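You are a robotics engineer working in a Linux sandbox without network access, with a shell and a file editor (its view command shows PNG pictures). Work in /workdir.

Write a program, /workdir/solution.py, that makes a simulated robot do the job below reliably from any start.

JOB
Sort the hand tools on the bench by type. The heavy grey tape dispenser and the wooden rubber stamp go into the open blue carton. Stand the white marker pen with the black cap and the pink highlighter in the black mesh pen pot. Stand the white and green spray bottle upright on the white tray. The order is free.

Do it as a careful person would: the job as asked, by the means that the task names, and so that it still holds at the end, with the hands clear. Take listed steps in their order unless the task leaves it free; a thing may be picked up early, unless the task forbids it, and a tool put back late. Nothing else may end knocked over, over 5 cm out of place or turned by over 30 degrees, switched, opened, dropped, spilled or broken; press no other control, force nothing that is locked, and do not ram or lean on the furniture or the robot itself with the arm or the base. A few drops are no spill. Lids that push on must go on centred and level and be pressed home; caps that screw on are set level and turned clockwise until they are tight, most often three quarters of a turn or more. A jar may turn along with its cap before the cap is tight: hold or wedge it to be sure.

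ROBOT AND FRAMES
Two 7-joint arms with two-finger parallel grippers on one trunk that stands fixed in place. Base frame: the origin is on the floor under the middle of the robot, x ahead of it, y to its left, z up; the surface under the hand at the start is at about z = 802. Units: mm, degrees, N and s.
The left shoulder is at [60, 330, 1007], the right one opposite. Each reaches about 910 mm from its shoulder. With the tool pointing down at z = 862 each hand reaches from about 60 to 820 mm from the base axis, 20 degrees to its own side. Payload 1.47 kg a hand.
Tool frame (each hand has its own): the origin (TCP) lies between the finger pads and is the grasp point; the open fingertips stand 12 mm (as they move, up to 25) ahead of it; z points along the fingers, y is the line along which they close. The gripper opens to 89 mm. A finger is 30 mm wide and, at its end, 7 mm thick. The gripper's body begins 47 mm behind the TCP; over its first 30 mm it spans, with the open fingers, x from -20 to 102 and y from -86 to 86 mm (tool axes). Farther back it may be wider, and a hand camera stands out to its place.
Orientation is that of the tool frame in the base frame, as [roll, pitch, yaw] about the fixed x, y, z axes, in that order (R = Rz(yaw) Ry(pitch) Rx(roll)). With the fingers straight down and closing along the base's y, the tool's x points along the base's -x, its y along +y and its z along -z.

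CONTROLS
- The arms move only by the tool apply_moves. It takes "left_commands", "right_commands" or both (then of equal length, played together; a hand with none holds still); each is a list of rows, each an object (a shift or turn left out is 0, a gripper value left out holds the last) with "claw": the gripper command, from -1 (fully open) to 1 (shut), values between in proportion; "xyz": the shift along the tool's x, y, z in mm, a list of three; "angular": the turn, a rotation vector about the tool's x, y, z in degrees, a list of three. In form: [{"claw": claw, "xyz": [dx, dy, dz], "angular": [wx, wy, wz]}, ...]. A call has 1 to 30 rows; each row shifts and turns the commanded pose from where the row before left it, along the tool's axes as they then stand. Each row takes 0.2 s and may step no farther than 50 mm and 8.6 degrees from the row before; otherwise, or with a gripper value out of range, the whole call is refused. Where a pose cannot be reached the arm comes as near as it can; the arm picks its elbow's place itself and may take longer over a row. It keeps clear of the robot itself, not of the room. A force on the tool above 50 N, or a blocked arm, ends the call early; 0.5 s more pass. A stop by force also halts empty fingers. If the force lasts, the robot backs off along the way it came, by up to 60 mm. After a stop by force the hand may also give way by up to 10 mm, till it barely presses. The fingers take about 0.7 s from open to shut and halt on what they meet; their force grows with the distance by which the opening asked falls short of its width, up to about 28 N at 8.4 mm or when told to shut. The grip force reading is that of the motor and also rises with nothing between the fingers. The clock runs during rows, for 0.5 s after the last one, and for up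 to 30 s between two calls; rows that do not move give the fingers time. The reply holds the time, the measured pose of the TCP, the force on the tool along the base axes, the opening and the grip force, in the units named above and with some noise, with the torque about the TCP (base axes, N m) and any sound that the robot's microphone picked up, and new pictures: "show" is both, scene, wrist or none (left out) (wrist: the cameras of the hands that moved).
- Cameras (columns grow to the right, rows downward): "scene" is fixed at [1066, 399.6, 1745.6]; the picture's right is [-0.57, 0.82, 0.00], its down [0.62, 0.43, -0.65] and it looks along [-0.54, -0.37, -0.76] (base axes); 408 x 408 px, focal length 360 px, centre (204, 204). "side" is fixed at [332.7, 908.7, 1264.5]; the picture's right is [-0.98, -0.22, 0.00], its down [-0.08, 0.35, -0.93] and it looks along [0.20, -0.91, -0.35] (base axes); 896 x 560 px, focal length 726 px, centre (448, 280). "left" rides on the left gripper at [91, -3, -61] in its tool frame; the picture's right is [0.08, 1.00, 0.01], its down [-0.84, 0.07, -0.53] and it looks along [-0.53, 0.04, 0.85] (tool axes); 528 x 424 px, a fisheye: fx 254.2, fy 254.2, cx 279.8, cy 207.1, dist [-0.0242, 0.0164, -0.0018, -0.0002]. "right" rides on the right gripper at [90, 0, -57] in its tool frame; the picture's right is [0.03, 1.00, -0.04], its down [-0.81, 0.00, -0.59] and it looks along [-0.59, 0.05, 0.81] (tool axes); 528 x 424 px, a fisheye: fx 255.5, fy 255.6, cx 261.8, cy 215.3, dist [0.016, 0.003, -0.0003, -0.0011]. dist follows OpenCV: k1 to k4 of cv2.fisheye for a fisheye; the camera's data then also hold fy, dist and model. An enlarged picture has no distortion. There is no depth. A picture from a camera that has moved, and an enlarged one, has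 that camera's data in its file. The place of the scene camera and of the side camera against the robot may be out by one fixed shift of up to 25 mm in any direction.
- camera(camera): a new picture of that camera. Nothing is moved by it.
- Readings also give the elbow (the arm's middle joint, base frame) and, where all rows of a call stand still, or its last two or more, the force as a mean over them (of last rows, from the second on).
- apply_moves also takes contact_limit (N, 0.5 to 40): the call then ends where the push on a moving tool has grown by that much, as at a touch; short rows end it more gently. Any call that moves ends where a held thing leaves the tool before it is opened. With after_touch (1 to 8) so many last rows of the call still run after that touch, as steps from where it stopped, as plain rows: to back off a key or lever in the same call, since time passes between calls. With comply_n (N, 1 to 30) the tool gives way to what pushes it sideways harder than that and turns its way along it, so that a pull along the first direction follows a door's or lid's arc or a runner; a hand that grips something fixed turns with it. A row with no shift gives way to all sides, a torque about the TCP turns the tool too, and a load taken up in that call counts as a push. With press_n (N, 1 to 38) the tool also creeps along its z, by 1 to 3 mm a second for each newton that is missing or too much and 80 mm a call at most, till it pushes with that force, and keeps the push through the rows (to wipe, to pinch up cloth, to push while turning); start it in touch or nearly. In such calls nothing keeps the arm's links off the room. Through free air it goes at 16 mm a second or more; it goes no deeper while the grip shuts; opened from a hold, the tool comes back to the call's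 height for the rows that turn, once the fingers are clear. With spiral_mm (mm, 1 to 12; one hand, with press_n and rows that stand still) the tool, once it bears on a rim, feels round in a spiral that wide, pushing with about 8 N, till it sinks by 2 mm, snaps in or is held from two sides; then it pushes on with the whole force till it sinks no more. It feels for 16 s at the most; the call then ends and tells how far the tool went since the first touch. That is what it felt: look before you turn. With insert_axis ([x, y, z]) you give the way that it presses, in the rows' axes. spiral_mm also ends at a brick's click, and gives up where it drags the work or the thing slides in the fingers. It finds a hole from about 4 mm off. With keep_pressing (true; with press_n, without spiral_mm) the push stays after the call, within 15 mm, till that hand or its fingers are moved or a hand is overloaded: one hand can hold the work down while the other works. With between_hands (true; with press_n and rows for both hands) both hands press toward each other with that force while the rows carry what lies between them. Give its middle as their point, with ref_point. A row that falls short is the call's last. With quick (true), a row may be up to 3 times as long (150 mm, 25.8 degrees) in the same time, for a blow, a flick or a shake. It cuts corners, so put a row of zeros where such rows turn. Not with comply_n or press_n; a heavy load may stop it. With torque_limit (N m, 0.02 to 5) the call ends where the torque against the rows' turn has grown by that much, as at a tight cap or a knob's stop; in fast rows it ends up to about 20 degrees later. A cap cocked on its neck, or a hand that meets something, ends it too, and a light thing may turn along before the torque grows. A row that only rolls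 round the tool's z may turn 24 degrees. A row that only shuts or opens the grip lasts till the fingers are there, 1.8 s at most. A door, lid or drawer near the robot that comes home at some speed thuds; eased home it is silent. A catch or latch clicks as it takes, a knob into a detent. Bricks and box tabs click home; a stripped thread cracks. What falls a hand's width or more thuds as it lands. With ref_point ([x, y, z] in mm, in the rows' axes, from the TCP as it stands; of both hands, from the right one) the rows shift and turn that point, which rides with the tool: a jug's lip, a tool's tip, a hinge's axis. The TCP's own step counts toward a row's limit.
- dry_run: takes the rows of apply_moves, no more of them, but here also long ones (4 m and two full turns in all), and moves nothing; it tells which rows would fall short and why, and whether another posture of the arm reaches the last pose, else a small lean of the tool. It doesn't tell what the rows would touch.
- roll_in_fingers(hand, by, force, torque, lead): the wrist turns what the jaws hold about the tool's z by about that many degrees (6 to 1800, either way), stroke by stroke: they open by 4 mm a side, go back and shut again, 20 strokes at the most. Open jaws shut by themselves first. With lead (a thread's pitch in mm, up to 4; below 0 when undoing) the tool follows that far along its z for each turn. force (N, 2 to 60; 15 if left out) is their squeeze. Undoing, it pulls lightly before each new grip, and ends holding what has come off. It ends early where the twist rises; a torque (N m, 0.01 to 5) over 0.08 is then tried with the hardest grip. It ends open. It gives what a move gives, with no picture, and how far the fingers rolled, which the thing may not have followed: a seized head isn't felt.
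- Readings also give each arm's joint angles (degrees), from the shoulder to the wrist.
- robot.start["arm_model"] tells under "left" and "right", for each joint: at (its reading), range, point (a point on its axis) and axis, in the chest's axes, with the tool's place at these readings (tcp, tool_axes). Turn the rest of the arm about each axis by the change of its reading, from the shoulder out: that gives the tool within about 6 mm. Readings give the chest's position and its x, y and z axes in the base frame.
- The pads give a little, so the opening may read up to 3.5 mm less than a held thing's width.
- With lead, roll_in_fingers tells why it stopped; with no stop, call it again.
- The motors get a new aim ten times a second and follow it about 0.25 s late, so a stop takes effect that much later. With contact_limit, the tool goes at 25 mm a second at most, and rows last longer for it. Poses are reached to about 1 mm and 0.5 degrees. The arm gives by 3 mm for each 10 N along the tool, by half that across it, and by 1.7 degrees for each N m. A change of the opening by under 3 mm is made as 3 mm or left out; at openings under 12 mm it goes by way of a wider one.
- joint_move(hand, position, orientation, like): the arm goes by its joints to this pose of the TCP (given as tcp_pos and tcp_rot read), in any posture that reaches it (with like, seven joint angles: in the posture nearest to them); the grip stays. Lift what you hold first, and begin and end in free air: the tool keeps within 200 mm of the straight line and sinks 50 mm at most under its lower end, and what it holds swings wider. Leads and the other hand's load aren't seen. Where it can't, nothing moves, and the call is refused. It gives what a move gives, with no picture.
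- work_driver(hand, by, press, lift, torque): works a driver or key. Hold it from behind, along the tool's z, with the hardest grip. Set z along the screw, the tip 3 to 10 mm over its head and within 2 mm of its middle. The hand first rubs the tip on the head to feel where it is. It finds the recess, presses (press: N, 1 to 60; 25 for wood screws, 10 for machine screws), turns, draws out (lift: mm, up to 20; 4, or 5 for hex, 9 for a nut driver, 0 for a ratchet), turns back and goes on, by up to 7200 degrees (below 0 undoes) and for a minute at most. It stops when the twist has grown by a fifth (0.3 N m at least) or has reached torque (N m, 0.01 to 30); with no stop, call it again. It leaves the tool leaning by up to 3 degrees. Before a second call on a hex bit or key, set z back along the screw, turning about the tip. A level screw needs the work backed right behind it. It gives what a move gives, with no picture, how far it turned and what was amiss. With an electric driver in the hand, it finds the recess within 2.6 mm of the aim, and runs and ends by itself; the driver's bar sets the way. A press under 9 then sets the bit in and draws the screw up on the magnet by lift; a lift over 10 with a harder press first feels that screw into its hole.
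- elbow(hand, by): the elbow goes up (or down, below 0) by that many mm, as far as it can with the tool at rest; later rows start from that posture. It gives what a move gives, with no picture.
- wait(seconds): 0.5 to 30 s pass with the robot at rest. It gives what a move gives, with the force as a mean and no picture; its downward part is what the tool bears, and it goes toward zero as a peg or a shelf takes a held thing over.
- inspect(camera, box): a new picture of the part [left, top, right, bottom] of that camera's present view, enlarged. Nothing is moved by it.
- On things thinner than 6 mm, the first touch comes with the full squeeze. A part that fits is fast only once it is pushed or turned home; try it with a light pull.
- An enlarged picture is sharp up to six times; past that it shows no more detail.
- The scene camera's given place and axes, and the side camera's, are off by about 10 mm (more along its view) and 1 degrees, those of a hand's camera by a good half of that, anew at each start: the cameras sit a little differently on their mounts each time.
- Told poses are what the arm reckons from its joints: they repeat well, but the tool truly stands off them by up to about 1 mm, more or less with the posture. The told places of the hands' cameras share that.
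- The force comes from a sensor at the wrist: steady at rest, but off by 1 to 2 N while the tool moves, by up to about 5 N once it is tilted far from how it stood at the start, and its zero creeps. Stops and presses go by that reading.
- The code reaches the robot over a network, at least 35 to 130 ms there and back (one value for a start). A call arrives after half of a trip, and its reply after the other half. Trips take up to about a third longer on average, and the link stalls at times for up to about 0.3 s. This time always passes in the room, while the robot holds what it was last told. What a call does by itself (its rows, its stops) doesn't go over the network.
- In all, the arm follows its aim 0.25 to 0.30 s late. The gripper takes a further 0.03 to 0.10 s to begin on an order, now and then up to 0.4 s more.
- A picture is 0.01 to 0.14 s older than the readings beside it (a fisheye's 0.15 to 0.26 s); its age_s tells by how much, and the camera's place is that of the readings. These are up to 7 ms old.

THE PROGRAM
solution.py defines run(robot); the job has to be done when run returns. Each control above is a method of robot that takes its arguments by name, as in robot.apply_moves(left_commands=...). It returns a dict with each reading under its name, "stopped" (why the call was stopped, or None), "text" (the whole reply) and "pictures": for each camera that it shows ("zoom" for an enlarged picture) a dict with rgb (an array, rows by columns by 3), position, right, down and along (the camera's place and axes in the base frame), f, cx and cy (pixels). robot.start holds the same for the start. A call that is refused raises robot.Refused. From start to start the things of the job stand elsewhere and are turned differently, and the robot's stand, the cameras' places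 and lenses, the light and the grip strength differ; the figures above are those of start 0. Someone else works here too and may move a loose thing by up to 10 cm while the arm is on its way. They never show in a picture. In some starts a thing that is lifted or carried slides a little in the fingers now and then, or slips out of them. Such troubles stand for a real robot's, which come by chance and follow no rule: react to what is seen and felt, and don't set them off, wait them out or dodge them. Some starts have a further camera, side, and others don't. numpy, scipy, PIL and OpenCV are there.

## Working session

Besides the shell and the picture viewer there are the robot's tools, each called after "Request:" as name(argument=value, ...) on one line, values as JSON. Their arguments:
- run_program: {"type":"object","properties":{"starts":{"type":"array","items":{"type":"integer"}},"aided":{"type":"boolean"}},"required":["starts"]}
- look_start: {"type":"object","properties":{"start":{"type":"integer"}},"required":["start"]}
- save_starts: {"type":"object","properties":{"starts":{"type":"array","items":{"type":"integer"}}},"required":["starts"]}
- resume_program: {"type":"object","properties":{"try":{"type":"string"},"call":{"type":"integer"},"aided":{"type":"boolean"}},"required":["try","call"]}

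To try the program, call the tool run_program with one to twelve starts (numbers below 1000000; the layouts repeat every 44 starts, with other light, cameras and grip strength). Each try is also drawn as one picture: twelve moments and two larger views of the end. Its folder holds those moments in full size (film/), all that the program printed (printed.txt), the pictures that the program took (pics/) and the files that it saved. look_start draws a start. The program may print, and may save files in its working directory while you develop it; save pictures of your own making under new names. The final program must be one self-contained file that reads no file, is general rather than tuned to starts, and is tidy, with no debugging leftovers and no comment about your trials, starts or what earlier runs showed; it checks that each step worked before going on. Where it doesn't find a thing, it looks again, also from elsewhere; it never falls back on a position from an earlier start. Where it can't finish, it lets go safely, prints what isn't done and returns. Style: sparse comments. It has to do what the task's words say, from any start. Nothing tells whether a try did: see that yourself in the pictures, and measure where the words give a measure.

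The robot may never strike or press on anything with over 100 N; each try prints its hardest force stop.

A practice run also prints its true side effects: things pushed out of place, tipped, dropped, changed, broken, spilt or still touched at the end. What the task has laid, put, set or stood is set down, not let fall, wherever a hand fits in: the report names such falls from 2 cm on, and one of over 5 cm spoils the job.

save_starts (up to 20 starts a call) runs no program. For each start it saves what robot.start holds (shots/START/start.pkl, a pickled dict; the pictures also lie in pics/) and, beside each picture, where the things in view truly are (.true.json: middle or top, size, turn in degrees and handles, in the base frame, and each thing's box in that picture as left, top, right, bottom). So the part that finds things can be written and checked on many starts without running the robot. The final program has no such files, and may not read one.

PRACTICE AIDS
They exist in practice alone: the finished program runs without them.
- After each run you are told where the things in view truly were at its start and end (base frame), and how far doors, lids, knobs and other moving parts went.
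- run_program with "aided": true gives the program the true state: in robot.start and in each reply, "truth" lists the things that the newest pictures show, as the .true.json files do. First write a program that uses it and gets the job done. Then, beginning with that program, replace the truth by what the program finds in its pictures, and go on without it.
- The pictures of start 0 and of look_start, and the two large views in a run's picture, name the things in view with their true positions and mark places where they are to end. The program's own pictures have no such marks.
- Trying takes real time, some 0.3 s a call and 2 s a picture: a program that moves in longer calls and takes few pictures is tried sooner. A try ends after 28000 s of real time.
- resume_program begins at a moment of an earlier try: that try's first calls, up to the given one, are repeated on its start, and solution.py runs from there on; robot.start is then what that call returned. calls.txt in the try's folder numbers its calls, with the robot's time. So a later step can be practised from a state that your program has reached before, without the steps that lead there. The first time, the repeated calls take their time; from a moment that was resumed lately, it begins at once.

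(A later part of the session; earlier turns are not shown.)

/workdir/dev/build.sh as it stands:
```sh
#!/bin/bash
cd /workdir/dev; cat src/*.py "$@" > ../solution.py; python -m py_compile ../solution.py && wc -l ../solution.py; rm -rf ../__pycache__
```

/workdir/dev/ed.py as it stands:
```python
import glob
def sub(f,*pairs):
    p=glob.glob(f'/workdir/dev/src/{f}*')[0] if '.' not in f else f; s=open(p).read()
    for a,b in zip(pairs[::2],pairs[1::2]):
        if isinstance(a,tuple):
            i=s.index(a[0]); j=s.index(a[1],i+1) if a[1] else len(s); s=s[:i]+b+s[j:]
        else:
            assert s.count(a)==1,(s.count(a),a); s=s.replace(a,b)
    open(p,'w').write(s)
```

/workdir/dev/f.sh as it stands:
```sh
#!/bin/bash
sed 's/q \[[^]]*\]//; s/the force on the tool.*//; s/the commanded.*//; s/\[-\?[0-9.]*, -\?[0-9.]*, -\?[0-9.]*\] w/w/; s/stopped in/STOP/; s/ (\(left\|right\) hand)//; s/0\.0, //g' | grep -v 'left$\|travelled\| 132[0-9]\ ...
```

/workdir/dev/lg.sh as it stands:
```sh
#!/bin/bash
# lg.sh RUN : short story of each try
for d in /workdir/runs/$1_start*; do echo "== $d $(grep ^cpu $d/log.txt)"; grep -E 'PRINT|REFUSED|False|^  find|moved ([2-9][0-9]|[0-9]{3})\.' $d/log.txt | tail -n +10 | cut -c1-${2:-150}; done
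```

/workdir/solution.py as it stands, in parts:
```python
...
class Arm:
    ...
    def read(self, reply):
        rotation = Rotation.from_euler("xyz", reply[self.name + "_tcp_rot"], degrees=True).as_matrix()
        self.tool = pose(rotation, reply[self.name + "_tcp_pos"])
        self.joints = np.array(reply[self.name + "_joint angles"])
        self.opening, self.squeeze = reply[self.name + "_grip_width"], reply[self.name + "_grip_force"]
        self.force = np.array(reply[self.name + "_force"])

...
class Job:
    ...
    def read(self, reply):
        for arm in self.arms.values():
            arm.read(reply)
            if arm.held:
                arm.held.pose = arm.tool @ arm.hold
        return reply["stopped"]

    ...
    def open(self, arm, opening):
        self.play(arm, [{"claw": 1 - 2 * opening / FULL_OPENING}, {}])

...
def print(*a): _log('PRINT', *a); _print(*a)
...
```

Request:
run_program(starts=[195,196,197,198,199,200,201,202,203,204,205,206], aided=true)

```text
start 195: the program ran to its end; ended at 393 s after 251 calls; force stops 0; side effects: none; picture: runs/024_start195/film.png
truly, at the start (base frame, mm): tape dispenser middle [587.0, 546.0, 836.0], turned 137.0 degrees; display carton middle [711.0, 313.0, 855.0], turned 103.0 degrees; rubber stamp middle [414.0, 253.0, 839.0], turned 57.0 degrees; spray bottle middle [531.0, -252.0, 935.0], turned -83.0 degrees; weighing tray top [852.0, -187.0, 803.0], turned 179.0 degrees; marker pen middle [523.0, 94.0, 809.0], turned 171.0 degrees; pen pot middle [716.0, 65.0, 849.0], turned 165.0 degrees; highlighter middle [584.0, -3.0, 809.0], turned -177.0 degrees; spray bottle trigger middle [527.0, -215.0, 1025.0], turned to -0.0 degrees (shut 0.0, open 20.0)
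truly, at the end (base frame, mm): tape dispenser middle [639.0, 297.0, 840.0], turned 103.0 degrees; display carton middle [711.0, 313.0, 855.0], turned 103.0 degrees; rubber stamp middle [704.0, 281.0, 843.0], turned 102.0 degrees; spray bottle middle [830.0, -217.0, 939.0], turned -151.0 degrees; weighing tray top [852.0, -187.0, 803.0], turned 179.0 degrees; marker pen middle [718.0, 88.0, 872.0], turned 13.0 degrees; pen pot middle [717.0, 65.0, 849.0], turned 165.0 degrees; highlighter middle [729.0, 65.0, 863.0], turned -179.0 degrees
truly, parts that move: spray bottle trigger turns from 0 (shut) to 20 (open) degrees: -0 at the start, -0 to -0 on the way, -0 at the end; scanner power switch turns from -9 (shut) to 9 (open) degrees: 9 at the start, 9 to 9 on the way, 9 at the end; white ruled notebook cover turns from 0 (shut) to 180 (open) degrees: -0 at the start, -0 to -0 on the way, -0 at the end; blue grid notebook cover turns from 0 (shut) to 180 (open) degrees: -0 at the start, -0 to -0 on the way, -0 at the end; green plain notebook cover turns from 0 (shut) to 180 (open) degrees: -0 at the start, -0 to -0 on the way, -0 at the end; bench basket front left wheel turns from 0 (shut) to 360 (open) degrees: 0 at the start, 0 to 0 on the way, 0 at the end; bench basket pull handle turns from 0 (shut) to 140 (open) degrees: -0 at the start, -0 to -0 on the way, -0 at the end; bench basket front handle turns from 0 (shut) to 92 (open) degrees: -0 at the start, -0 to -0 on the way, -0 at the end

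start 196: the program ran to its end; ended at 634 s after 393 calls; force stops 0; side effects: none; picture: runs/024_start196/film.png
truly, at the start (base frame, mm): tape dispenser middle [417.0, 363.0, 837.0], turned 101.0 degrees; display carton middle [752.0, 171.0, 856.0], turned -89.0 degrees; rubber stamp middle [446.0, 232.0, 840.0], turned -4.0 degrees; spray bottle middle [405.0, -241.0, 936.0], turned 104.0 degrees; weighing tray top [682.0, -313.0, 804.0], turned 75.0 degrees; marker pen middle [424.0, -19.0, 810.0], turned 18.0 degrees; pen pot middle [645.0, -60.0, 850.0], turned -43.0 degrees; highlighter middle [522.0, -171.0, 810.0], turned 92.0 degrees; spray bottle trigger middle [413.0, -277.0, 1026.0], turned to -0.0 degrees (shut 0.0, open 20.0)
truly, at the end (base frame, mm): tape dispenser middle [744.0, 171.0, 841.0], turned -30.0 degrees; display carton middle [756.0, 170.0, 856.0], turned -89.0 degrees; rubber stamp middle [701.0, 97.0, 844.0], turned 178.0 degrees; spray bottle middle [683.0, -320.0, 940.0], turned 105.0 degrees; weighing tray top [682.0, -313.0, 804.0], turned 75.0 degrees; marker pen middle [661.0, -74.0, 873.0], turned -11.0 degrees; pen pot middle [645.0, -60.0, 850.0], turned -43.0 degrees; highlighter middle [640.0, -49.0, 864.0], turned 104.0 degrees
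truly, parts that move: spray bottle trigger turns from 0 (shut) to 20 (open) degrees: -0 at the start, -0 to -0 on the way, -0 at the end; bench basket pull handle turns from 0 (shut) to 140 (open) degrees: -0 at the start, -0 to -0 on the way, -0 at the end; scanner power switch turns from -9 (shut) to 9 (open) degrees: 9 at the start, 9 to 9 on the way, 9 at the end; white ruled notebook cover turns from 0 (shut) to 180 (open) degrees: -0 at the start, -0 to -0 on the way, -0 at the end; bench basket front left wheel turns from 0 (shut) to 360 (open) degrees: 0 at the start, 0 to 0 on the way, 0 at the end; bench basket front handle turns from 0 (shut) to 92 (open) degrees: -0 at the start, -0 to -0 on the way, -0 at the end; blue grid notebook cover turns from 0 (shut) to 180 (open) degrees: -0 at the start, -0 to -0 on the way, -0 at the end; bench basket rear left wheel turns from 0 (shut) to 360 (open) degrees: 0 at the start, 0 to 0 on the way, 0 at the end
Setback: the marker pen slipped out of the fingers
Setback: the tape dispenser slipped out of the fingers
Setback: the rubber stamp slipped out of the fingers
Setback: the tape dispenser slipped out of the fingers

start 197: the program ran to its end; ended at 435 s after 304 calls; force stops 0; side effects: none; picture: runs/024_start197/film.png
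truly, at the start (base frame, mm): tape dispenser middle [577.0, 50.0, 835.0], turned -167.0 degrees; display carton middle [682.0, 304.0, 854.0], turned 81.0 degrees; rubber stamp middle [367.0, -9.0, 838.0], turned 134.0 degrees; spray bottle middle [445.0, -398.0, 933.0], turned 108.0 degrees; weighing tray top [845.0, -239.0, 802.0], turned 96.0 degrees; marker pen middle [501.0, -94.0, 808.0], turned 67.0 degrees; pen pot middle [762.0, 28.0, 848.0], turned -173.0 degrees; highlighter middle [522.0, -207.0, 807.0], turned -18.0 degrees; spray bottle trigger middle [457.0, -433.0, 1024.0], turned to -0.0 degrees (shut 0.0, open 20.0)
truly, at the end (base frame, mm): tape dispenser middle [668.0, 307.0, 839.0], turned 171.0 degrees; display carton middle [683.0, 303.0, 854.0], turned 81.0 degrees; rubber stamp middle [764.0, 246.0, 842.0], turned -143.0 degrees; spray bottle middle [861.0, -234.0, 937.0], turned 171.0 degrees; weighing tray top [845.0, -239.0, 802.0], turned 96.0 degrees; marker pen middle [764.0, 35.0, 864.0], turned 39.0 degrees; pen pot middle [762.0, 28.0, 848.0], turned -173.0 degrees; highlighter middle [781.0, 29.0, 863.0], turned 16.0 degrees
truly, parts that move: spray bottle trigger turns from 0 (shut) to 20 (open) degrees: -0 at the start, -0 to -0 on the way, -0 at the end; bench basket pull handle turns from 0 (shut) to 140 (open) degrees: -0 at the start, -0 to -0 on the way, -0 at the end; bench basket front left wheel turns from 0 (shut) to 360 (open) degrees: 0 at the start, 0 to 0 on the way, 0 at the end; scanner power switch turns from -9 (shut) to 9 (open) degrees: 9 at the start, 9 to 9 on the way, 9 at the end; white ruled notebook cover turns from 0 (shut) to 180 (open) degrees: -0 at the start, -0 to -0 on the way, -0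 at the end; bench basket front handle turns from 0 (shut) to 92 (open) degrees: -0 at the start, -0 to -0 on the way, -0 at the end; bench basket rear left wheel turns from 0 (shut) to 360 (open) degrees: 0 at the start, 0 to 0 on the way, 0 at the end; blue grid notebook cover turns from 0 (shut) to 180 (open) degrees: -0 at the start, -0 to -0 on the way, -0 at the end
Setback: the tape dispenser slipped out of the fingers
Setback: the highlighter slipped out of the fingers
Setback: the spray bottle slipped out of the fingers

start 198: the program ran to its end; ended at 375 s after 248 calls; force stops 0; side effects: none; picture: runs/024_start198/film.png
truly, at the start (base frame, mm): tape dispenser middle [527.0, 501.0, 834.0], turned 69.0 degrees; display carton middle [715.0, 324.0, 853.0], turned -97.0 degrees; rubber stamp middle [446.0, -69.0, 837.0], turned 25.0 degrees; spray bottle middle [374.0, -225.0, 933.0], turned -174.0 degrees; weighing tray top [620.0, -188.0, 801.0], turned 93.0 degrees; marker pen middle [426.0, 66.0, 807.0], turned -133.0 degrees; pen pot middle [805.0, 129.0, 847.0], turned -93.0 degrees; highlighter middle [489.0, 303.0, 806.0], turned -72.0 degrees; spray bottle trigger middle [411.0, -221.0, 1023.0], turned to -0.0 degrees (shut 0.0, open 20.0)
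truly, at the end (base frame, mm): tape dispenser middle [666.0, 315.0, 838.0], turned -142.0 degrees; display carton middle [715.0, 324.0, 853.0], turned -97.0 degrees; rubber stamp middle [790.0, 316.0, 841.0], turned 24.0 degrees; spray bottle middle [619.0, -190.0, 937.0], turned -162.0 degrees; weighing tray top [620.0, -188.0, 801.0], turned 93.0 degrees; marker pen middle [808.0, 151.0, 869.0], turned -7.0 degrees; pen pot middle [806.0, 129.0, 847.0], turned -93.0 degrees; highlighter middle [818.0, 128.0, 860.0], turned 174.0 degrees
truly, parts that move: spray bottle trigger turns from 0 (shut) to 20 (open) degrees: -0 at the start, -0 to -0 on the way, -0 at the end; bench basket front left wheel turns from 0 (shut) to 360 (open) degrees: 0 at the start, 0 to 0 on the way, 0 at the end; bench basket pull handle turns from 0 (shut) to 140 (open) degrees: -0 at the start, -0 to -0 on the way, -0 at the end; white ruled notebook cover turns from 0 (shut) to 180 (open) degrees: -0 at the start, -0 to -0 on the way, -0 at the end; bench basket front handle turns from 0 (shut) to 92 (open) degrees: -0 at the start, -0 to -0 on the way, -0 at the end; bench basket front right wheel turns from 0 (shut) to 360 (open) degrees: 0 at the start, 0 to 0 on the way, 0 at the end; scanner power switch turns from -9 (shut) to 9 (open) degrees: 9 at the start, 9 to 9 on the way, 9 at the end; blue grid notebook cover turns from 0 (shut) to 180 (open) degrees: -0 at the start, -0 to -0 on the way, -0 at the end

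start 199: the program ran to its end; ended at 505 s after 319 calls; force stops 0; side effects: none; picture: runs/024_start199/film.png
truly, at the start (base frame, mm): tape dispenser middle [417.0, 293.0, 836.0], turned 81.0 degrees; display carton middle [624.0, 230.0, 855.0], turned -80.0 degrees; rubber stamp middle [479.0, -5.0, 839.0], turned 67.0 degrees; spray bottle middle [520.0, -415.0, 935.0], turned -7.0 degrees; weighing tray top [718.0, -169.0, 803.0], turned -95.0 degrees; marker pen middle [391.0, -32.0, 810.0], turned -81.0 degrees; pen pot middle [689.0, 66.0, 849.0], turned 1.0 degrees; highlighter middle [506.0, -82.0, 809.0], turned 159.0 degrees; spray bottle trigger middle [483.0, -410.0, 1026.0], turned to -0.0 degrees (shut 0.0, open 20.0)
truly, at the end (base frame, mm): tape dispenser middle [593.0, 224.0, 840.0], turned 39.0 degrees; display carton middle [623.0, 230.0, 855.0], turned -80.0 degrees; rubber stamp middle [675.0, 190.0, 843.0], turned 65.0 degrees; spray bottle middle [719.0, -171.0, 939.0], turned 10.0 degrees; weighing tray top [718.0, -169.0, 803.0], turned -95.0 degrees; marker pen middle [697.0, 51.0, 872.0], turned 4.0 degrees; pen pot middle [689.0, 67.0, 849.0], turned 1.0 degrees; highlighter middle [698.0, 75.0, 863.0], turned -142.0 degrees
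truly, parts that move: spray bottle trigger turns from 0 (shut) to 20 (open) degrees: -0 at the start, -0 to -0 on the way, -0 at the end; bench basket front left wheel turns from 0 (shut) to 360 (open) degrees: 0 at the start, 0 to 0 on the way, 0 at the end; white ruled notebook cover turns from 0 (shut) to 180 (open) degrees: -0 at the start, -0 to -0 on the way, -0 at the end; scanner power switch turns from -9 (shut) to 9 (open) degrees: 9 at the start, 9 to 9 on the way, 9 at the end; printer power switch slides from 0 (shut) to 16 (open) mm: 0 at the start, 0 to 0 on the way, 0 at the end; blue grid notebook cover turns from 0 (shut) to 180 (open) degrees: -0 at the start, -0 to -0 on the way, -0 at the end; bench basket pull handle turns from 0 (shut) to 140 (open) degrees: -0 at the start, -0 to -0 on the way, -0 at the end; bench basket front handle turns from 0 (shut) to 92 (open) degrees: -0 at the start, -0 to -0 on the way, -0 at the end
Setback: the highlighter slipped out of the fingers
Setback: the highlighter slipped out of the fingers

start 200: the program ran to its end; ended at 406 s after 266 calls; force stops 0; side effects: none; picture: runs/024_start200/film.png
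truly, at the start (base frame, mm): tape dispenser middle [346.0, 71.0, 831.0], turned 91.0 degrees; display carton middle [584.0, 273.0, 850.0], turned 0.0 degrees; rubber stamp middle [455.0, 49.0, 834.0], turned 126.0 degrees; spray bottle middle [480.0, -536.0, 930.0], turned -96.0 degrees; weighing tray top [792.0, -276.0, 798.0], turned -4.0 degrees; marker pen middle [525.0, -87.0, 805.0], turned 33.0 degrees; pen pot middle [683.0, 48.0, 844.0], turned 100.0 degrees; highlighter middle [558.0, -273.0, 804.0], turned 143.0 degrees; spray bottle trigger middle [484.0, -500.0, 1021.0], turned to -0.0 degrees (shut 0.0, open 20.0)
truly, at the end (base frame, mm): tape dispenser middle [583.0, 287.0, 835.0], turned 91.0 degrees; display carton middle [584.0, 273.0, 850.0], turned 0.0 degrees; rubber stamp middle [541.0, 186.0, 838.0], turned 179.0 degrees; spray bottle middle [773.0, -280.0, 934.0], turned 12.0 degrees; weighing tray top [792.0, -276.0, 798.0], turned -4.0 degrees; marker pen middle [684.0, 67.0, 867.0], turned 2.0 degrees; pen pot middle [683.0, 48.0, 844.0], turned 100.0 degrees; highlighter middle [696.0, 43.0, 859.0], turned 162.0 degrees
truly, parts that move: spray bottle trigger turns from 0 (shut) to 20 (open) degrees: -0 at the start, -0 to -0 on the way, -0 at the end; bench basket pull handle turns from 0 (shut) to 140 (open) degrees: -0 at the start, -0 to -0 on the way, -0 at the end; bench basket front handle turns from 0 (shut) to 92 (open) degrees: -0 at the start, -0 to -0 on the way, -0 at the end; scanner power switch turns from -9 (shut) to 9 (open) degrees: 9 at the start, 9 to 9 on the way, 9 at the end; white ruled notebook cover turns from 0 (shut) to 180 (open) degrees: -0 at the start, -0 to -0 on the way, -0 at the end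; bench basket front left wheel turns from 0 (shut) to 360 (open) degrees: 0 at the start, 0 to 0 on the way, 0 at the end; printer power switch slides from 0 (shut) to 16 (open) mm: 0 at the start, 0 to 0 on the way, 0 at the end; print key slides from 0 (shut) to 3 (open) mm: -0 at the start, -0 to -0 on the way, -0 at the end

start 201: the program ran to its end; ended at 454 s after 298 calls; force stops 0; side effects: none; picture: runs/024_start201/film.png
truly, at the start (base frame, mm): tape dispenser middle [472.0, 330.0, 844.0], turned -84.0 degrees; display carton middle [663.0, 307.0, 863.0], turned -84.0 degrees; rubber stamp middle [445.0, 41.0, 847.0], turned 109.0 degrees; spray bottle middle [485.0, -264.0, 943.0], turned -31.0 degrees; weighing tray top [998.0, -234.0, 811.0], turned 11.0 degrees; marker pen middle [516.0, 67.0, 817.0], turned -75.0 degrees; pen pot middle [711.0, 55.0, 857.0], turned 46.0 degrees; highlighter middle [745.0, -231.0, 816.0], turned 77.0 degrees; spray bottle trigger middle [453.0, -246.0, 1033.0], turned to -0.0 degrees (shut 0.0, open 20.0)
truly, at the end (base frame, mm): tape dispenser middle [661.0, 308.0, 848.0], turned -39.0 degrees; display carton middle [662.0, 307.0, 863.0], turned -84.0 degrees; rubber stamp middle [590.0, 269.0, 851.0], turned 163.0 degrees; spray bottle middle [912.0, -239.0, 947.0], turned -107.0 degrees; weighing tray top [998.0, -234.0, 811.0], turned 11.0 degrees; marker pen middle [709.0, 54.0, 877.0], turned 5.0 degrees; pen pot middle [711.0, 56.0, 857.0], turned 46.0 degrees; highlighter middle [721.0, 64.0, 871.0], turned 49.0 degrees
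truly, parts that move: spray bottle trigger turns from 0 (shut) to 20 (open) degrees: -0 at the start, -0 to -0 on the way, -0 at the end; scanner power switch turns from -9 (shut) to 9 (open) degrees: 9 at the start, 9 to 9 on the way, 9 at the end; printer power switch slides from 0 (shut) to 16 (open) mm: 0 at the start, 0 to 0 on the way, 0 at the end; print key slides from 0 (shut) to 3 (open) mm: -0 at the start, -0 to -0 on the way, -0 at the end; bench basket front left wheel turns from 0 (shut) to 360 (open) degrees: 0 at the start, 0 to 0 on the way, 0 at the end; bench basket pull handle turns from 0 (shut) to 140 (open) degrees: -0 at the start, -0 to -0 on the way, -0 at the end; bench basket front handle turns from 0 (shut) to 92 (open) degrees: -0 at the start, -0 to -0 on the way, -0 at the end; blue grid notebook cover turns from 0 (shut) to 180 (open) degrees: -0 at the start, -0 to -0 on the way, -0 at the end
Setback: the highlighter slipped out of the fingers

start 202: the program ran to its end; ended at 370 s after 247 calls; force stops 0; side effects: none; picture: runs/024_start202/film.png
truly, at the start (base frame, mm): tape dispenser middle [551.0, 196.0, 828.0], turned -111.0 degrees; display carton middle [726.0, 171.0, 847.0], turned 162.0 degrees; rubber stamp middle [509.0, -61.0, 831.0], turned 12.0 degrees; spray bottle middle [476.0, -441.0, 927.0], turned -65.0 degrees; weighing tray top [711.0, -333.0, 795.0], turned 90.0 degrees; marker pen middle [492.0, -187.0, 801.0], turned 86.0 degrees; pen pot middle [864.0, -45.0, 841.0], turned -97.0 degrees; highlighter middle [400.0, -73.0, 801.0], turned -91.0 degrees; spray bottle trigger middle [461.0, -407.0, 1017.0], turned to -0.0 degrees (shut 0.0, open 20.0)
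truly, at the end (base frame, mm): tape dispenser middle [721.0, 155.0, 832.0], turned -168.0 degrees; display carton middle [726.0, 171.0, 847.0], turned 162.0 degrees; rubber stamp middle [697.0, 226.0, 835.0], turned 28.0 degrees; spray bottle middle [692.0, -332.0, 931.0], turned -44.0 degrees; weighing tray top [711.0, -333.0, 795.0], turned 90.0 degrees; marker pen middle [868.0, -25.0, 862.0], turned 25.0 degrees; pen pot middle [865.0, -44.0, 841.0], turned -96.0 degrees; highlighter middle [875.0, -41.0, 855.0], turned -155.0 degrees
truly, parts that move: spray bottle trigger turns from 0 (shut) to 20 (open) degrees: -0 at the start, -0 to -0 on the way, -0 at the end; white ruled notebook cover turns from 0 (shut) to 180 (open) degrees: -0 at the start, -0 to -0 on the way, -0 at the end; scanner power switch turns from -9 (shut) to 9 (open) degrees: 9 at the start, 9 to 9 on the way, 9 at the end; blue grid notebook cover turns from 0 (shut) to 180 (open) degrees: -0 at the start, -0 to -0 on the way, -0 at the end; bench basket front left wheel turns from 0 (shut) to 360 (open) degrees: 0 at the start, 0 to 0 on the way, 0 at the end; bench basket pull handle turns from 0 (shut) to 140 (open) degrees: -0 at the start, -0 to -0 on the way, -0 at the end; bench basket front handle turns from 0 (shut) to 92 (open) degrees: -0 at the start, -0 to -0 on the way, -0 at the end; printer power switch slides from 0 (shut) to 16 (open) mm: 0 at the start, 0 to 0 on the way, 0 at the end

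start 203: the program ran to its end; ended at 396 s after 253 calls; force stops 0; side effects: none; picture: runs/024_start203/film.png
truly, at the start (base frame, mm): tape dispenser middle [447.0, 289.0, 838.0], turned 108.0 degrees; display carton middle [670.0, 217.0, 857.0], turned 92.0 degrees; rubber stamp middle [422.0, -124.0, 841.0], turned -166.0 degrees; spray bottle middle [497.0, -363.0, 937.0], turned -55.0 degrees; weighing tray top [846.0, -316.0, 805.0], turned 152.0 degrees; marker pen middle [360.0, -318.0, 811.0], turned -91.0 degrees; pen pot middle [787.0, -19.0, 851.0], turned -31.0 degrees; highlighter middle [438.0, 127.0, 810.0], turned -169.0 degrees; spray bottle trigger middle [477.0, -333.0, 1027.0], turned to -0.0 degrees (shut 0.0, open 20.0)
truly, at the end (base frame, mm): tape dispenser middle [669.0, 218.0, 842.0], turned 137.0 degrees; display carton middle [671.0, 217.0, 857.0], turned 92.0 degrees; rubber stamp middle [578.0, 198.0, 845.0], turned -147.0 degrees; spray bottle middle [832.0, -304.0, 941.0], turned 2.0 degrees; weighing tray top [846.0, -316.0, 805.0], turned 152.0 degrees; marker pen middle [786.0, -39.0, 873.0], turned -25.0 degrees; pen pot middle [787.0, -19.0, 851.0], turned -31.0 degrees; highlighter middle [798.0, -14.0, 864.0], turned -166.0 degrees
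truly, parts that move: spray bottle trigger turns from 0 (shut) to 20 (open) degrees: -0 at the start, -0 to -0 on the way, -0 at the end; bench basket front left wheel turns from 0 (shut) to 360 (open) degrees: 0 at the start, 0 to 0 on the way, 0 at the end; white ruled notebook cover turns from 0 (shut) to 180 (open) degrees: -0 at the start, -0 to -0 on the way, -0 at the end; scanner power switch turns from -9 (shut) to 9 (open) degrees: 9 at the start, 9 to 9 on the way, 9 at the end; bench basket pull handle turns from 0 (shut) to 140 (open) degrees: -0 at the start, -0 to -0 on the way, -0 at the end; blue grid notebook cover turns from 0 (shut) to 180 (open) degrees: -0 at the start, -0 to -0 on the way, -0 at the end; green plain notebook cover turns from 0 (shut) to 180 (open) degrees: -0 at the start, -0 to -0 on the way, -0 at the end

start 204: the program ran to its end; ended at 408 s after 256 calls; force stops 0; side effects: none; picture: runs/024_start204/film.png
truly, at the start (base frame, mm): tape dispenser middle [407.0, 438.0, 830.0], turned -101.0 degrees; display carton middle [721.0, 361.0, 849.0], turned -87.0 degrees; rubber stamp middle [532.0, 166.0, 833.0], turned -79.0 degrees; spray bottle middle [383.0, 78.0, 929.0], turned 15.0 degrees; weighing tray top [718.0, -102.0, 797.0], turned -110.0 degrees; marker pen middle [364.0, -89.0, 803.0], turned -93.0 degrees; pen pot middle [631.0, 142.0, 843.0], turned -145.0 degrees; highlighter middle [455.0, 250.0, 803.0], turned 99.0 degrees; spray bottle trigger middle [348.0, 68.0, 1020.0], turned to -0.0 degrees (shut 0.0, open 20.0)
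truly, at the end (base frame, mm): tape dispenser middle [691.0, 360.0, 834.0], turned -41.0 degrees; display carton middle [721.0, 361.0, 849.0], turned -87.0 degrees; rubber stamp middle [794.0, 382.0, 837.0], turned 3.0 degrees; spray bottle middle [725.0, -104.0, 933.0], turned 26.0 degrees; weighing tray top [718.0, -102.0, 797.0], turned -110.0 degrees; marker pen middle [607.0, 140.0, 866.0], turned -82.0 degrees; pen pot middle [632.0, 143.0, 843.0], turned -145.0 degrees; highlighter middle [636.0, 155.0, 858.0], turned 75.0 degrees; bench basket front handle middle [648.0, 687.0, 1156.0], turned to -0.0 degrees (shut 0.0, open 92.0)
truly, parts that move: spray bottle trigger turns from 0 (shut) to 20 (open) degrees: -0 at the start, -0 to -0 on the way, -0 at the end; bench basket front handle turns from 0 (shut) to 92 (open) degrees: -0 at the start, -0 to -0 on the way, -0 at the end; bench basket pull handle turns from 0 (shut) to 140 (open) degrees: -0 at the start, -0 to -0 on the way, -0 at the end; bench basket front left wheel turns from 0 (shut) to 360 (open) degrees: 0 at the start, 0 to 0 on the way, 0 at the end; white ruled notebook cover turns from 0 (shut) to 180 (open) degrees: -0 at the start, -0 to -0 on the way, -0 at the end; bench basket rear left wheel turns from 0 (shut) to 360 (open) degrees: 0 at the start, 0 to 0 on the way, 0 at the end; scanner power switch turns from -9 (shut) to 9 (open) degrees: 9 at the start, 9 to 9 on the way, 9 at the end; blue grid notebook cover turns from 0 (shut) to 180 (open) degrees: -0 at the start, -0 to -0 on the way, -0 at the end

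start 205: the program ran to its end; ended at 354 s after 246 calls; force stops 0; side effects: none; picture: runs/024_start205/film.png
truly, at the start (base frame, mm): tape dispenser middle [439.0, 275.0, 836.0], turned 105.0 degrees; display carton middle [724.0, 246.0, 855.0], turned -86.0 degrees; rubber stamp middle [442.0, 76.0, 839.0], turned -44.0 degrees; spray bottle middle [571.0, -470.0, 934.0], turned -13.0 degrees; weighing tray top [779.0, -235.0, 803.0], turned -102.0 degrees; marker pen middle [409.0, -140.0, 809.0], turned 45.0 degrees; pen pot middle [561.0, 24.0, 849.0], turned 38.0 degrees; highlighter middle [555.0, -168.0, 808.0], turned -136.0 degrees; spray bottle trigger middle [535.0, -461.0, 1025.0], turned to -0.0 degrees (shut 0.0, open 20.0)
truly, at the end (base frame, mm): tape dispenser middle [694.0, 244.0, 840.0], turned 154.0 degrees; display carton middle [724.0, 246.0, 855.0], turned -86.0 degrees; rubber stamp middle [749.0, 293.0, 843.0], turned -14.0 degrees; spray bottle middle [778.0, -233.0, 939.0], turned 5.0 degrees; weighing tray top [779.0, -235.0, 803.0], turned -102.0 degrees; marker pen middle [544.0, 35.0, 871.0], turned 84.0 degrees; pen pot middle [562.0, 24.0, 849.0], turned 38.0 degrees; highlighter middle [567.0, 35.0, 862.0], turned -113.0 degrees
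truly, parts that move: spray bottle trigger turns from 0 (shut) to 20 (open) degrees: -0 at the start, -0 to -0 on the way, -0 at the end; bench basket front left wheel turns from 0 (shut) to 360 (open) degrees: 0 at the start, 0 to 0 on the way, 0 at the end; bench basket pull handle turns from 0 (shut) to 140 (open) degrees: -0 at the start, -0 to -0 on the way, -0 at the end; bench basket front handle turns from 0 (shut) to 92 (open) degrees: -0 at the start, -0 to -0 on the way, -0 at the end; printer power switch slides from 0 (shut) to 16 (open) mm: 0 at the start, 0 to 0 on the way, 0 at the end; label printer lid turns from 0 (shut) to 105 (open) degrees: -0 at the start, -0 to -0 on the way, -0 at the end; scanner power switch turns from -9 (shut) to 9 (open) degrees: 9 at the start, 9 to 9 on the way, 9 at the end; print key slides from 0 (shut) to 3 (open) mm: -0 at the start, -0 to -0 on the way, -0 at the end

start 206: the program ran to its end; ended at 390 s after 262 calls; force stops 0; side effects: none; picture: runs/024_start206/film.png
truly, at the start (base frame, mm): tape dispenser middle [418.0, 530.0, 829.0], turned 140.0 degrees; display carton middle [627.0, 313.0, 848.0], turned -90.0 degrees; rubber stamp middle [456.0, 3.0, 832.0], turned 38.0 degrees; spray bottle middle [655.0, -286.0, 928.0], turned 64.0 degrees; weighing tray top [794.0, -37.0, 796.0], turned -86.0 degrees; marker pen middle [479.0, -143.0, 802.0], turned 41.0 degrees; pen pot middle [746.0, 150.0, 842.0], turned -86.0 degrees; highlighter middle [553.0, 40.0, 802.0], turned 110.0 degrees; spray bottle trigger middle [639.0, -319.0, 1018.0], turned to -0.0 degrees (shut 0.0, open 20.0)
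truly, at the end (base frame, mm): tape dispenser middle [655.0, 314.0, 833.0], turned 135.0 degrees; display carton middle [627.0, 313.0, 848.0], turned -90.0 degrees; rubber stamp middle [555.0, 296.0, 836.0], turned 44.0 degrees; spray bottle middle [782.0, -51.0, 932.0], turned 18.0 degrees; weighing tray top [794.0, -37.0, 796.0], turned -86.0 degrees; marker pen middle [760.0, 130.0, 865.0], turned 37.0 degrees; pen pot middle [747.0, 150.0, 842.0], turned -86.0 degrees; highlighter middle [757.0, 157.0, 856.0], turned -147.0 degrees
truly, parts that move: spray bottle trigger turns from 0 (shut) to 20 (open) degrees: -0 at the start, -0 to -0 on the way, -0 at the end; white ruled notebook cover turns from 0 (shut) to 180 (open) degrees: -0 at the start, -0 to -0 on the way, -0 at the end; bench basket front left wheel turns from 0 (shut) to 360 (open) degrees: 0 at the start, 0 to 0 on the way, 0 at the end; bench basket pull handle turns from 0 (shut) to 140 (open) degrees: -0 at the start, -0 to -0 on the way, -0 at the end; bench basket front handle turns from 0 (shut) to 92 (open) degrees: -0 at the start, -0 to -0 on the way, -0 at the end; bench basket front right wheel turns from 0 (shut) to 360 (open) degrees: 0 at the start, 0 to 0 on the way, 0 at the end; scanner power switch turns from -9 (shut) to 9 (open) degrees: 9 at the start, 9 to 9 on the way, 9 at the end; blue grid notebook cover turns from 0 (shut) to 180 (open) degrees: -0 at the start, -0 to -0 on the way, -0 at the end
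```

```bash
cd /workdir/dev; ./lg.sh 024 130 | grep -v 'VERDICT good' | head -70; grep -c 'VERDICT good' ../runs/024*/log.txt | tr '\n' ' ' | sed 's/..\/runs\/024_start//g; s/.log.txt//g'; for s in 196 197 199 201; do echo; echo == $s; grep -B3 'slipped' ../runs/024_start$s/log.txt | ./f.sh 120 | grep -v view; done
```

```text
== /workdir/runs/024_start195 cpu 51.52 mem 306 gap 12.62 wall 51.05
  TRACK highlighter True [0.85] moved 22.41 err [-1.8  1.3 -0.4] yaw -1 ttilt 68
== /workdir/runs/024_start196 cpu 109.17 mem 302 gap 15.82 wall 42.51
  TRACK highlighter True [0.36, 0.67] moved 30.44 err [-1.1  1.5 -3.8] yaw -1 ttilt 66
PRINT Setback: the marker pen slipped out of the fingers
    track marker pen True [0.23, 0.17, 0.84] moved 25.87 err [-1.2  0.6 -2. ] yaw -0 ttilt 72
PRINT Setback: the tape dispenser slipped out of the fingers
    track tape dispenser False [0.0, 0.11, 0.23, 0.28, 0.0, 0.0, 0.0, 0.29] moved 0.00 err [87.  -7.7  6.2] yaw -0 ttilt 90
  TRACK tape dispenser False [0.0, 0.15, 0.28, 0.29, 0.0, 0.0, 0.0, 0.18] moved 0.00 err [87.  -7.7  6.2] yaw -0 ttilt 90
  find tape dispenser False [0.15, 0.28, 0.29, 0.24, 0.04, 0.15, 0.18] err [87.  -7.7  6.2] yaw -0 ttilt 90
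  TRACK tape dispenser True [0.0, 0.12, 0.31, 0.63] moved 136.65 err [ 0.4  2.3 -0.9] yaw -1 ttilt 90
PRINT Setback: the rubber stamp slipped out of the fingers
    track rubber stamp True [0.02, 0.27, 0.58] moved 93.29 err [0.7 2.9 0.8] yaw -1 ttilt 89
PRINT Setback: the tape dispenser slipped out of the fingers
    track tape dispenser True [0.04, 0.89] moved 87.65 err [ 0.   1.6 -0.6] yaw 0 ttilt 0
== /workdir/runs/024_start197 cpu 46.24 mem 306 gap 13.81 wall 55.66
PRINT Setback: the tape dispenser slipped out of the fingers
    track tape dispenser True [0.03, 0.86] moved 32.20 err [-0.3 -0.4 -1. ] yaw 0 ttilt 0
PRINT Setback: the highlighter slipped out of the fingers
    track highlighter True [0.11, 0.8] moved 117.71 err [-2.5 -1.  -1.9] yaw -1 ttilt 76
  TRACK marker pen True [0.33, 0.61] moved 38.75 err [-0.7  1.3  1.4] yaw 0 ttilt 59
PRINT Setback: the spray bottle slipped out of the fingers
    track spray bottle True [0.06, 0.62] moved 64.56 err [ 0.3  1.7 -0.7] yaw -1 ttilt 0
== /workdir/runs/024_start198 cpu 51.91 mem 303 gap 12.46 wall 21.90
  TRACK highlighter True [0.39, 0.86] moved 29.00 err [-0.2  0.2  0.5] yaw -0 ttilt 67
REFUSED joint_move it found no way there; nothing moved
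== /workdir/runs/024_start199 cpu 106.99 mem 306 gap 14.11 wall 59.83
PRINT Setback: the highlighter slipped out of the fingers
PRINT Setback: the highlighter slipped out of the fingers
  TRACK highlighter True [0.29, 0.83] moved 30.38 err [0.3 1.9 0.1] yaw 0 ttilt 67
== /workdir/runs/024_start200 cpu 63.30 mem 304 gap 14.09 wall 56.75
  TRACK highlighter True [0.0, 0.0, 0.79] moved 101.86 err [-6.4  7.  -0.8] yaw 1 ttilt 0
  TRACK highlighter True [0.49, 0.79] moved 125.72 err [ 1.2 -0.2 -1.6] yaw -1 ttilt 68
== /workdir/runs/024_start201 cpu 60.95 mem 306 gap 13.17 wall 28.88
PRINT Setback: the highlighter slipped out of the fingers
    track highlighter True [0.19, 0.0, 0.81] moved 42.90 err [-2.4 -1.6  1.6] yaw -0 ttilt 36
  TRACK highlighter True [0.42, 0.76] moved 31.80 err [-0.7  1.5 -0.7] yaw 1 ttilt 72
  TRACK marker pen True [0.68] moved 22.32 err [-4.9  0.5  3.7] yaw -0 ttilt 68
  hold [0.62] moved 43.72 rot [ 0.6 -8.  -0.7] err [ 3.3  2.7 -2.3] yaw -4 ttilt 11
== /workdir/runs/024_start202 cpu 36.22 mem 303 gap 11.83 wall 32.35
  TRACK highlighter True [0.33, 0.7] moved 36.57 err [476.2  32.3  31.7] yaw -63 ttilt 0
  TRACK marker pen True [0.21, 0.65] moved 29.92 err [375.6 162.7  29.1] yaw -61 ttilt 0
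== /workdir/runs/024_start203 cpu 59.05 mem 310 gap 12.74 wall 48.81
  TRACK tape dispenser True [0.01, 0.7] moved 67.84 err [-1.8 -1.   0.3] yaw -0 ttilt 0
    track marker pen True [0.32, 0.55] moved 32.91 err [-17.5   5.8   5.1] yaw 13 ttilt 90
== /workdir/runs/024_start204 cpu 72.39 mem 306 gap 13.82 wall 52.83
    track highlighter True [0.77] moved 22.41 err [-3.1 -3.7 -3. ] yaw 2 ttilt 68
== /workdir/runs/024_start205 cpu 41.63 mem 304 gap 11.79 wall 47.22
  TRACK highlighter True [0.37, 0.8] moved 28.53 err [0.2 0.5 0.5] yaw -0 ttilt 67
== /workdir/runs/024_start206 cpu 58.89 mem 303 gap 13.95 wall 55.79
  TRACK highlighter True [0.34, 0.8] moved 26.27 err [-4.5 -1.8  4.9] yaw 0 ttilt 67
195:1 196:1 197:1 198:1 199:1 200:1 201:1 202:1 203:1 204:1 205:1 206:1 
== 196
 hold [0.67] moved 5.73 rot [0.6 0.6 2.2] err [-1.2 2.3 -1.7] yaw -2 ttilt 0
 > l 177.40 apply 15 [535.6 -21.9 945. ] F [ 0. -0.3 0.1] w 0.00 17.10 STOP row 6: the held thing left the tool; 
PRINT Setback: the marker pen slipped out of the fingers
--
 > l 224.10 apply 11 [414. 360.5 978.5] F [ 0. -0.2 -5.7] w 58.00 21.20 
 > l 226.00 apply 29 [491.7 323.7 979.3] F [-0.2 -0.4 0. ] w 0.80 3.10 STOP row 7: the held thing left the tool; 
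PRINT Setback: the tape dispenser slipped out of the fingers
--
 > l 434.10 apply 7 [ 446.3 235.7 1010.4] F [ 0.2 -0.4 -0.1] w 30.80 21.10 
 > l 435.90 apply 12 [ 576.6 218.1 1010.2] F [ 0.3 -0.2 0.4] w 0.00 15.70 STOP row 7: the held thing left the tool; 
PRINT Setback: the rubber stamp slipped out of the fingers
--
 hold [0.49, 0.46] moved 2.51 rot [-0.1 0.8 -0. ] err [-1.5 3.6 0.4] yaw -1 ttilt 89
 > l 481.00 apply 28 [497.3 301.4 926.6] F [-0.2 -0.7 0.3] w 22.50 0.10 STOP row 10: the held thing left the tool; 
PRINT Setback: the tape dispenser slipped out of the fingers

== 197
 hold [0.56] moved 2.67 rot [-0.6 -1.1 -0.4] err [-1.3 0.1 -0.5] yaw 1 ttilt 0
 > l 87.10 apply 24 [593.7 100.9 922.7] F [0.3 0. 0. ] w 0.00 22.40 STOP row 7: the held thing left the tool; 
PRINT Setback: the tape dispenser slipped out of the fingers
--
 hold [0.8] moved 1.84 rot [ 0.1 -0.1 0.4] err [ 1.5 -0.6 0.7] yaw -1 ttilt 0
 > r 130.50 apply 19 [ 753.5 26.8 1043.6] F [0. 0.5 0.1] w 0.00 20.40 STOP row 19: the held thing left the tool; 
 > r 131.90 wait 0 [ 753.6 26.8 1043.5] F [0. 0.5 0.2] w 0.00 20.60 
PRINT Setback: the highlighter slipped out of the fingers
--
 hold [0.51, 0.33] moved 11.93 rot [ 0. 2.5 -0.2] err [ 1.6 -5.5 -1.1] yaw 0 ttilt 0
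 > r 360.10 apply 30 [ 689.6 -291.5 1104. ] F [0.2 0.9 0.6] w 0.00 22.60 STOP row 20: the held thing left the tool; 
 > r 361.40 wait 0 [ 689.5 -291.8 1104. ] F [-0.1 0.4 0.6] w 0.00 22.30 
PRINT Setback: the spray bottle slipped out of the fingers

== 199
 hold [0.8] moved 1.12 rot [ 0.1 -0.7 0.1] err [-0. 0.6 -1.1] yaw -0 ttilt 0
 > r 98.20 apply 18 [568.1 -84.2 913.3] F [ 0.5 0.2 -0.2] w 0.00 15.80 STOP row 4: the held thing left the tool; 
 > r 99.60 wait 0 [568. -84. 913.2] F [ 0.3 0.2 -0.2] w 0.00 15.90 
PRINT Setback: the highlighter slipped out of the fingers
--
 > r 142.80 apply 6 20 [565.2 -99.5 854.5] F [ 0.2 0.3 -0.2] w 0.00 19.90 STOP row 6: the held thing left the tool; 
 > r 144.20 wait 0 [565. -99.4 854.3] F [ 0.2 0.2 -0.2] w 0.00 20.10 
PRINT Setback: the highlighter slipped out of the fingers

== 201
 > r 94.60 apply 20 [ 661.7 -193.1 945.6] F [ 0.1 0.2 -0.3] w 0.00 19.80 STOP row 7: the held thing left the tool; 
 > r 96.00 wait 0 [ 661.7 -193.2 945.4] F [ 0.1 -0.4 -0.1] w 0.00 20.40 
PRINT Setback: the highlighter slipped out of the fingers
```

```bash
cd /workdir/dev; cat > e3.py <<'EOF'
from ed import sub
sub('c_zs', 'class Scene:\n', '# ---------------------------------------------------------------- the scene\n\nclass Scene:\n')
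sub('f_job', '''            except (Setback, self.robot.Refused) as setback:
                print("Setback:", setback)''', '''            except (Setback, self.robot.Refused, ValueError, IndexError) as setback:
                print("Setback:", setback)''')
EOF
python e3.py; ./build.sh; cd ..; awk 'length>120' solution.py; grep -n '#' solution.py; python - <<'EOF'
import ast,re,collections
s=open('solution.py').read(); t=ast.parse(s)
words=collections.Counter(re.findall(r'[A-Za-z_]\w*',s))
for n in ast.walk(t):
    if isinstance(n,(ast.FunctionDef,ast.ClassDef)) and words[n.name]<2: print('unused def',n.name)
    if isinstance(n,ast.alias) and words[n.asname or n.name]<2: print('unused import',n.name)
    if isinstance(n,ast.FunctionDef):
        loads={x.id for x in ast.walk(n) if isinstance(x,ast.Name) and isinstance(x.ctx,ast.Load)}
        for a in n.args.args:
            if a.arg not in loads and a.arg!='self': print('unused arg',n.name,a.arg)
        for x in ast.walk(n):
            if isinstance(x,ast.Name) and isinstance(x.ctx,ast.Store) and x.id not in loads and x.id!='_': print('unused var',n.name,x.id)
stores={x.attr for x in ast.walk(t) if isinstance(x,ast.Attribute) and isinstance(x.ctx,ast.Store)}
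loads={x.attr for x in ast.walk(t) if isinstance(x,ast.Attribute) and isinstance(x.ctx,ast.Load)}
print('unused attrs',stores-loads)
print([w for w in words if w.isupper() and len(w)>2 and words[w]<2])
L=s.split('\n')
for i,l in enumerate(L):
    if l.startswith('# ---') and (L[i-1] or L[i-2] or not L[i-3]): print('spacing',i,l)
EOF
grep -n 'truth\|open(.*["'"'"']\|pickle\|import os' solution.py
```

```text
1651 ../solution.py
21:# ---------------------------------------------------------------- geometry
188:# ---------------------------------------------------------------- the things
369:# ---------------------------------------------------------------- vision
371:# Memberships by log lightness, log red/green and log blue/green, all relative to the bench.
670:# ---------------------------------------------------------------- the scene
807:# ---------------------------------------------------------------- the arms
974:# ---------------------------------------------------------------- planning
978:# Rows of the lift above a route's lower end, the bend to the side, the added height at its end,
979:# and the share of the way by which that height is reached.
1180:        # A fallen bottle is raised with its base on the bench, as the pads can't bear its weight sideways.
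1227:            # The first pen should lean aside and leave room for the second.
1302:# ---------------------------------------------------------------- the job
unused def run
unused def __post_init__
unused attrs set()
['COLOR_RGB2GRAY', 'INTER_LINEAR', 'BORDER_REPLICATE', 'TCP']
```

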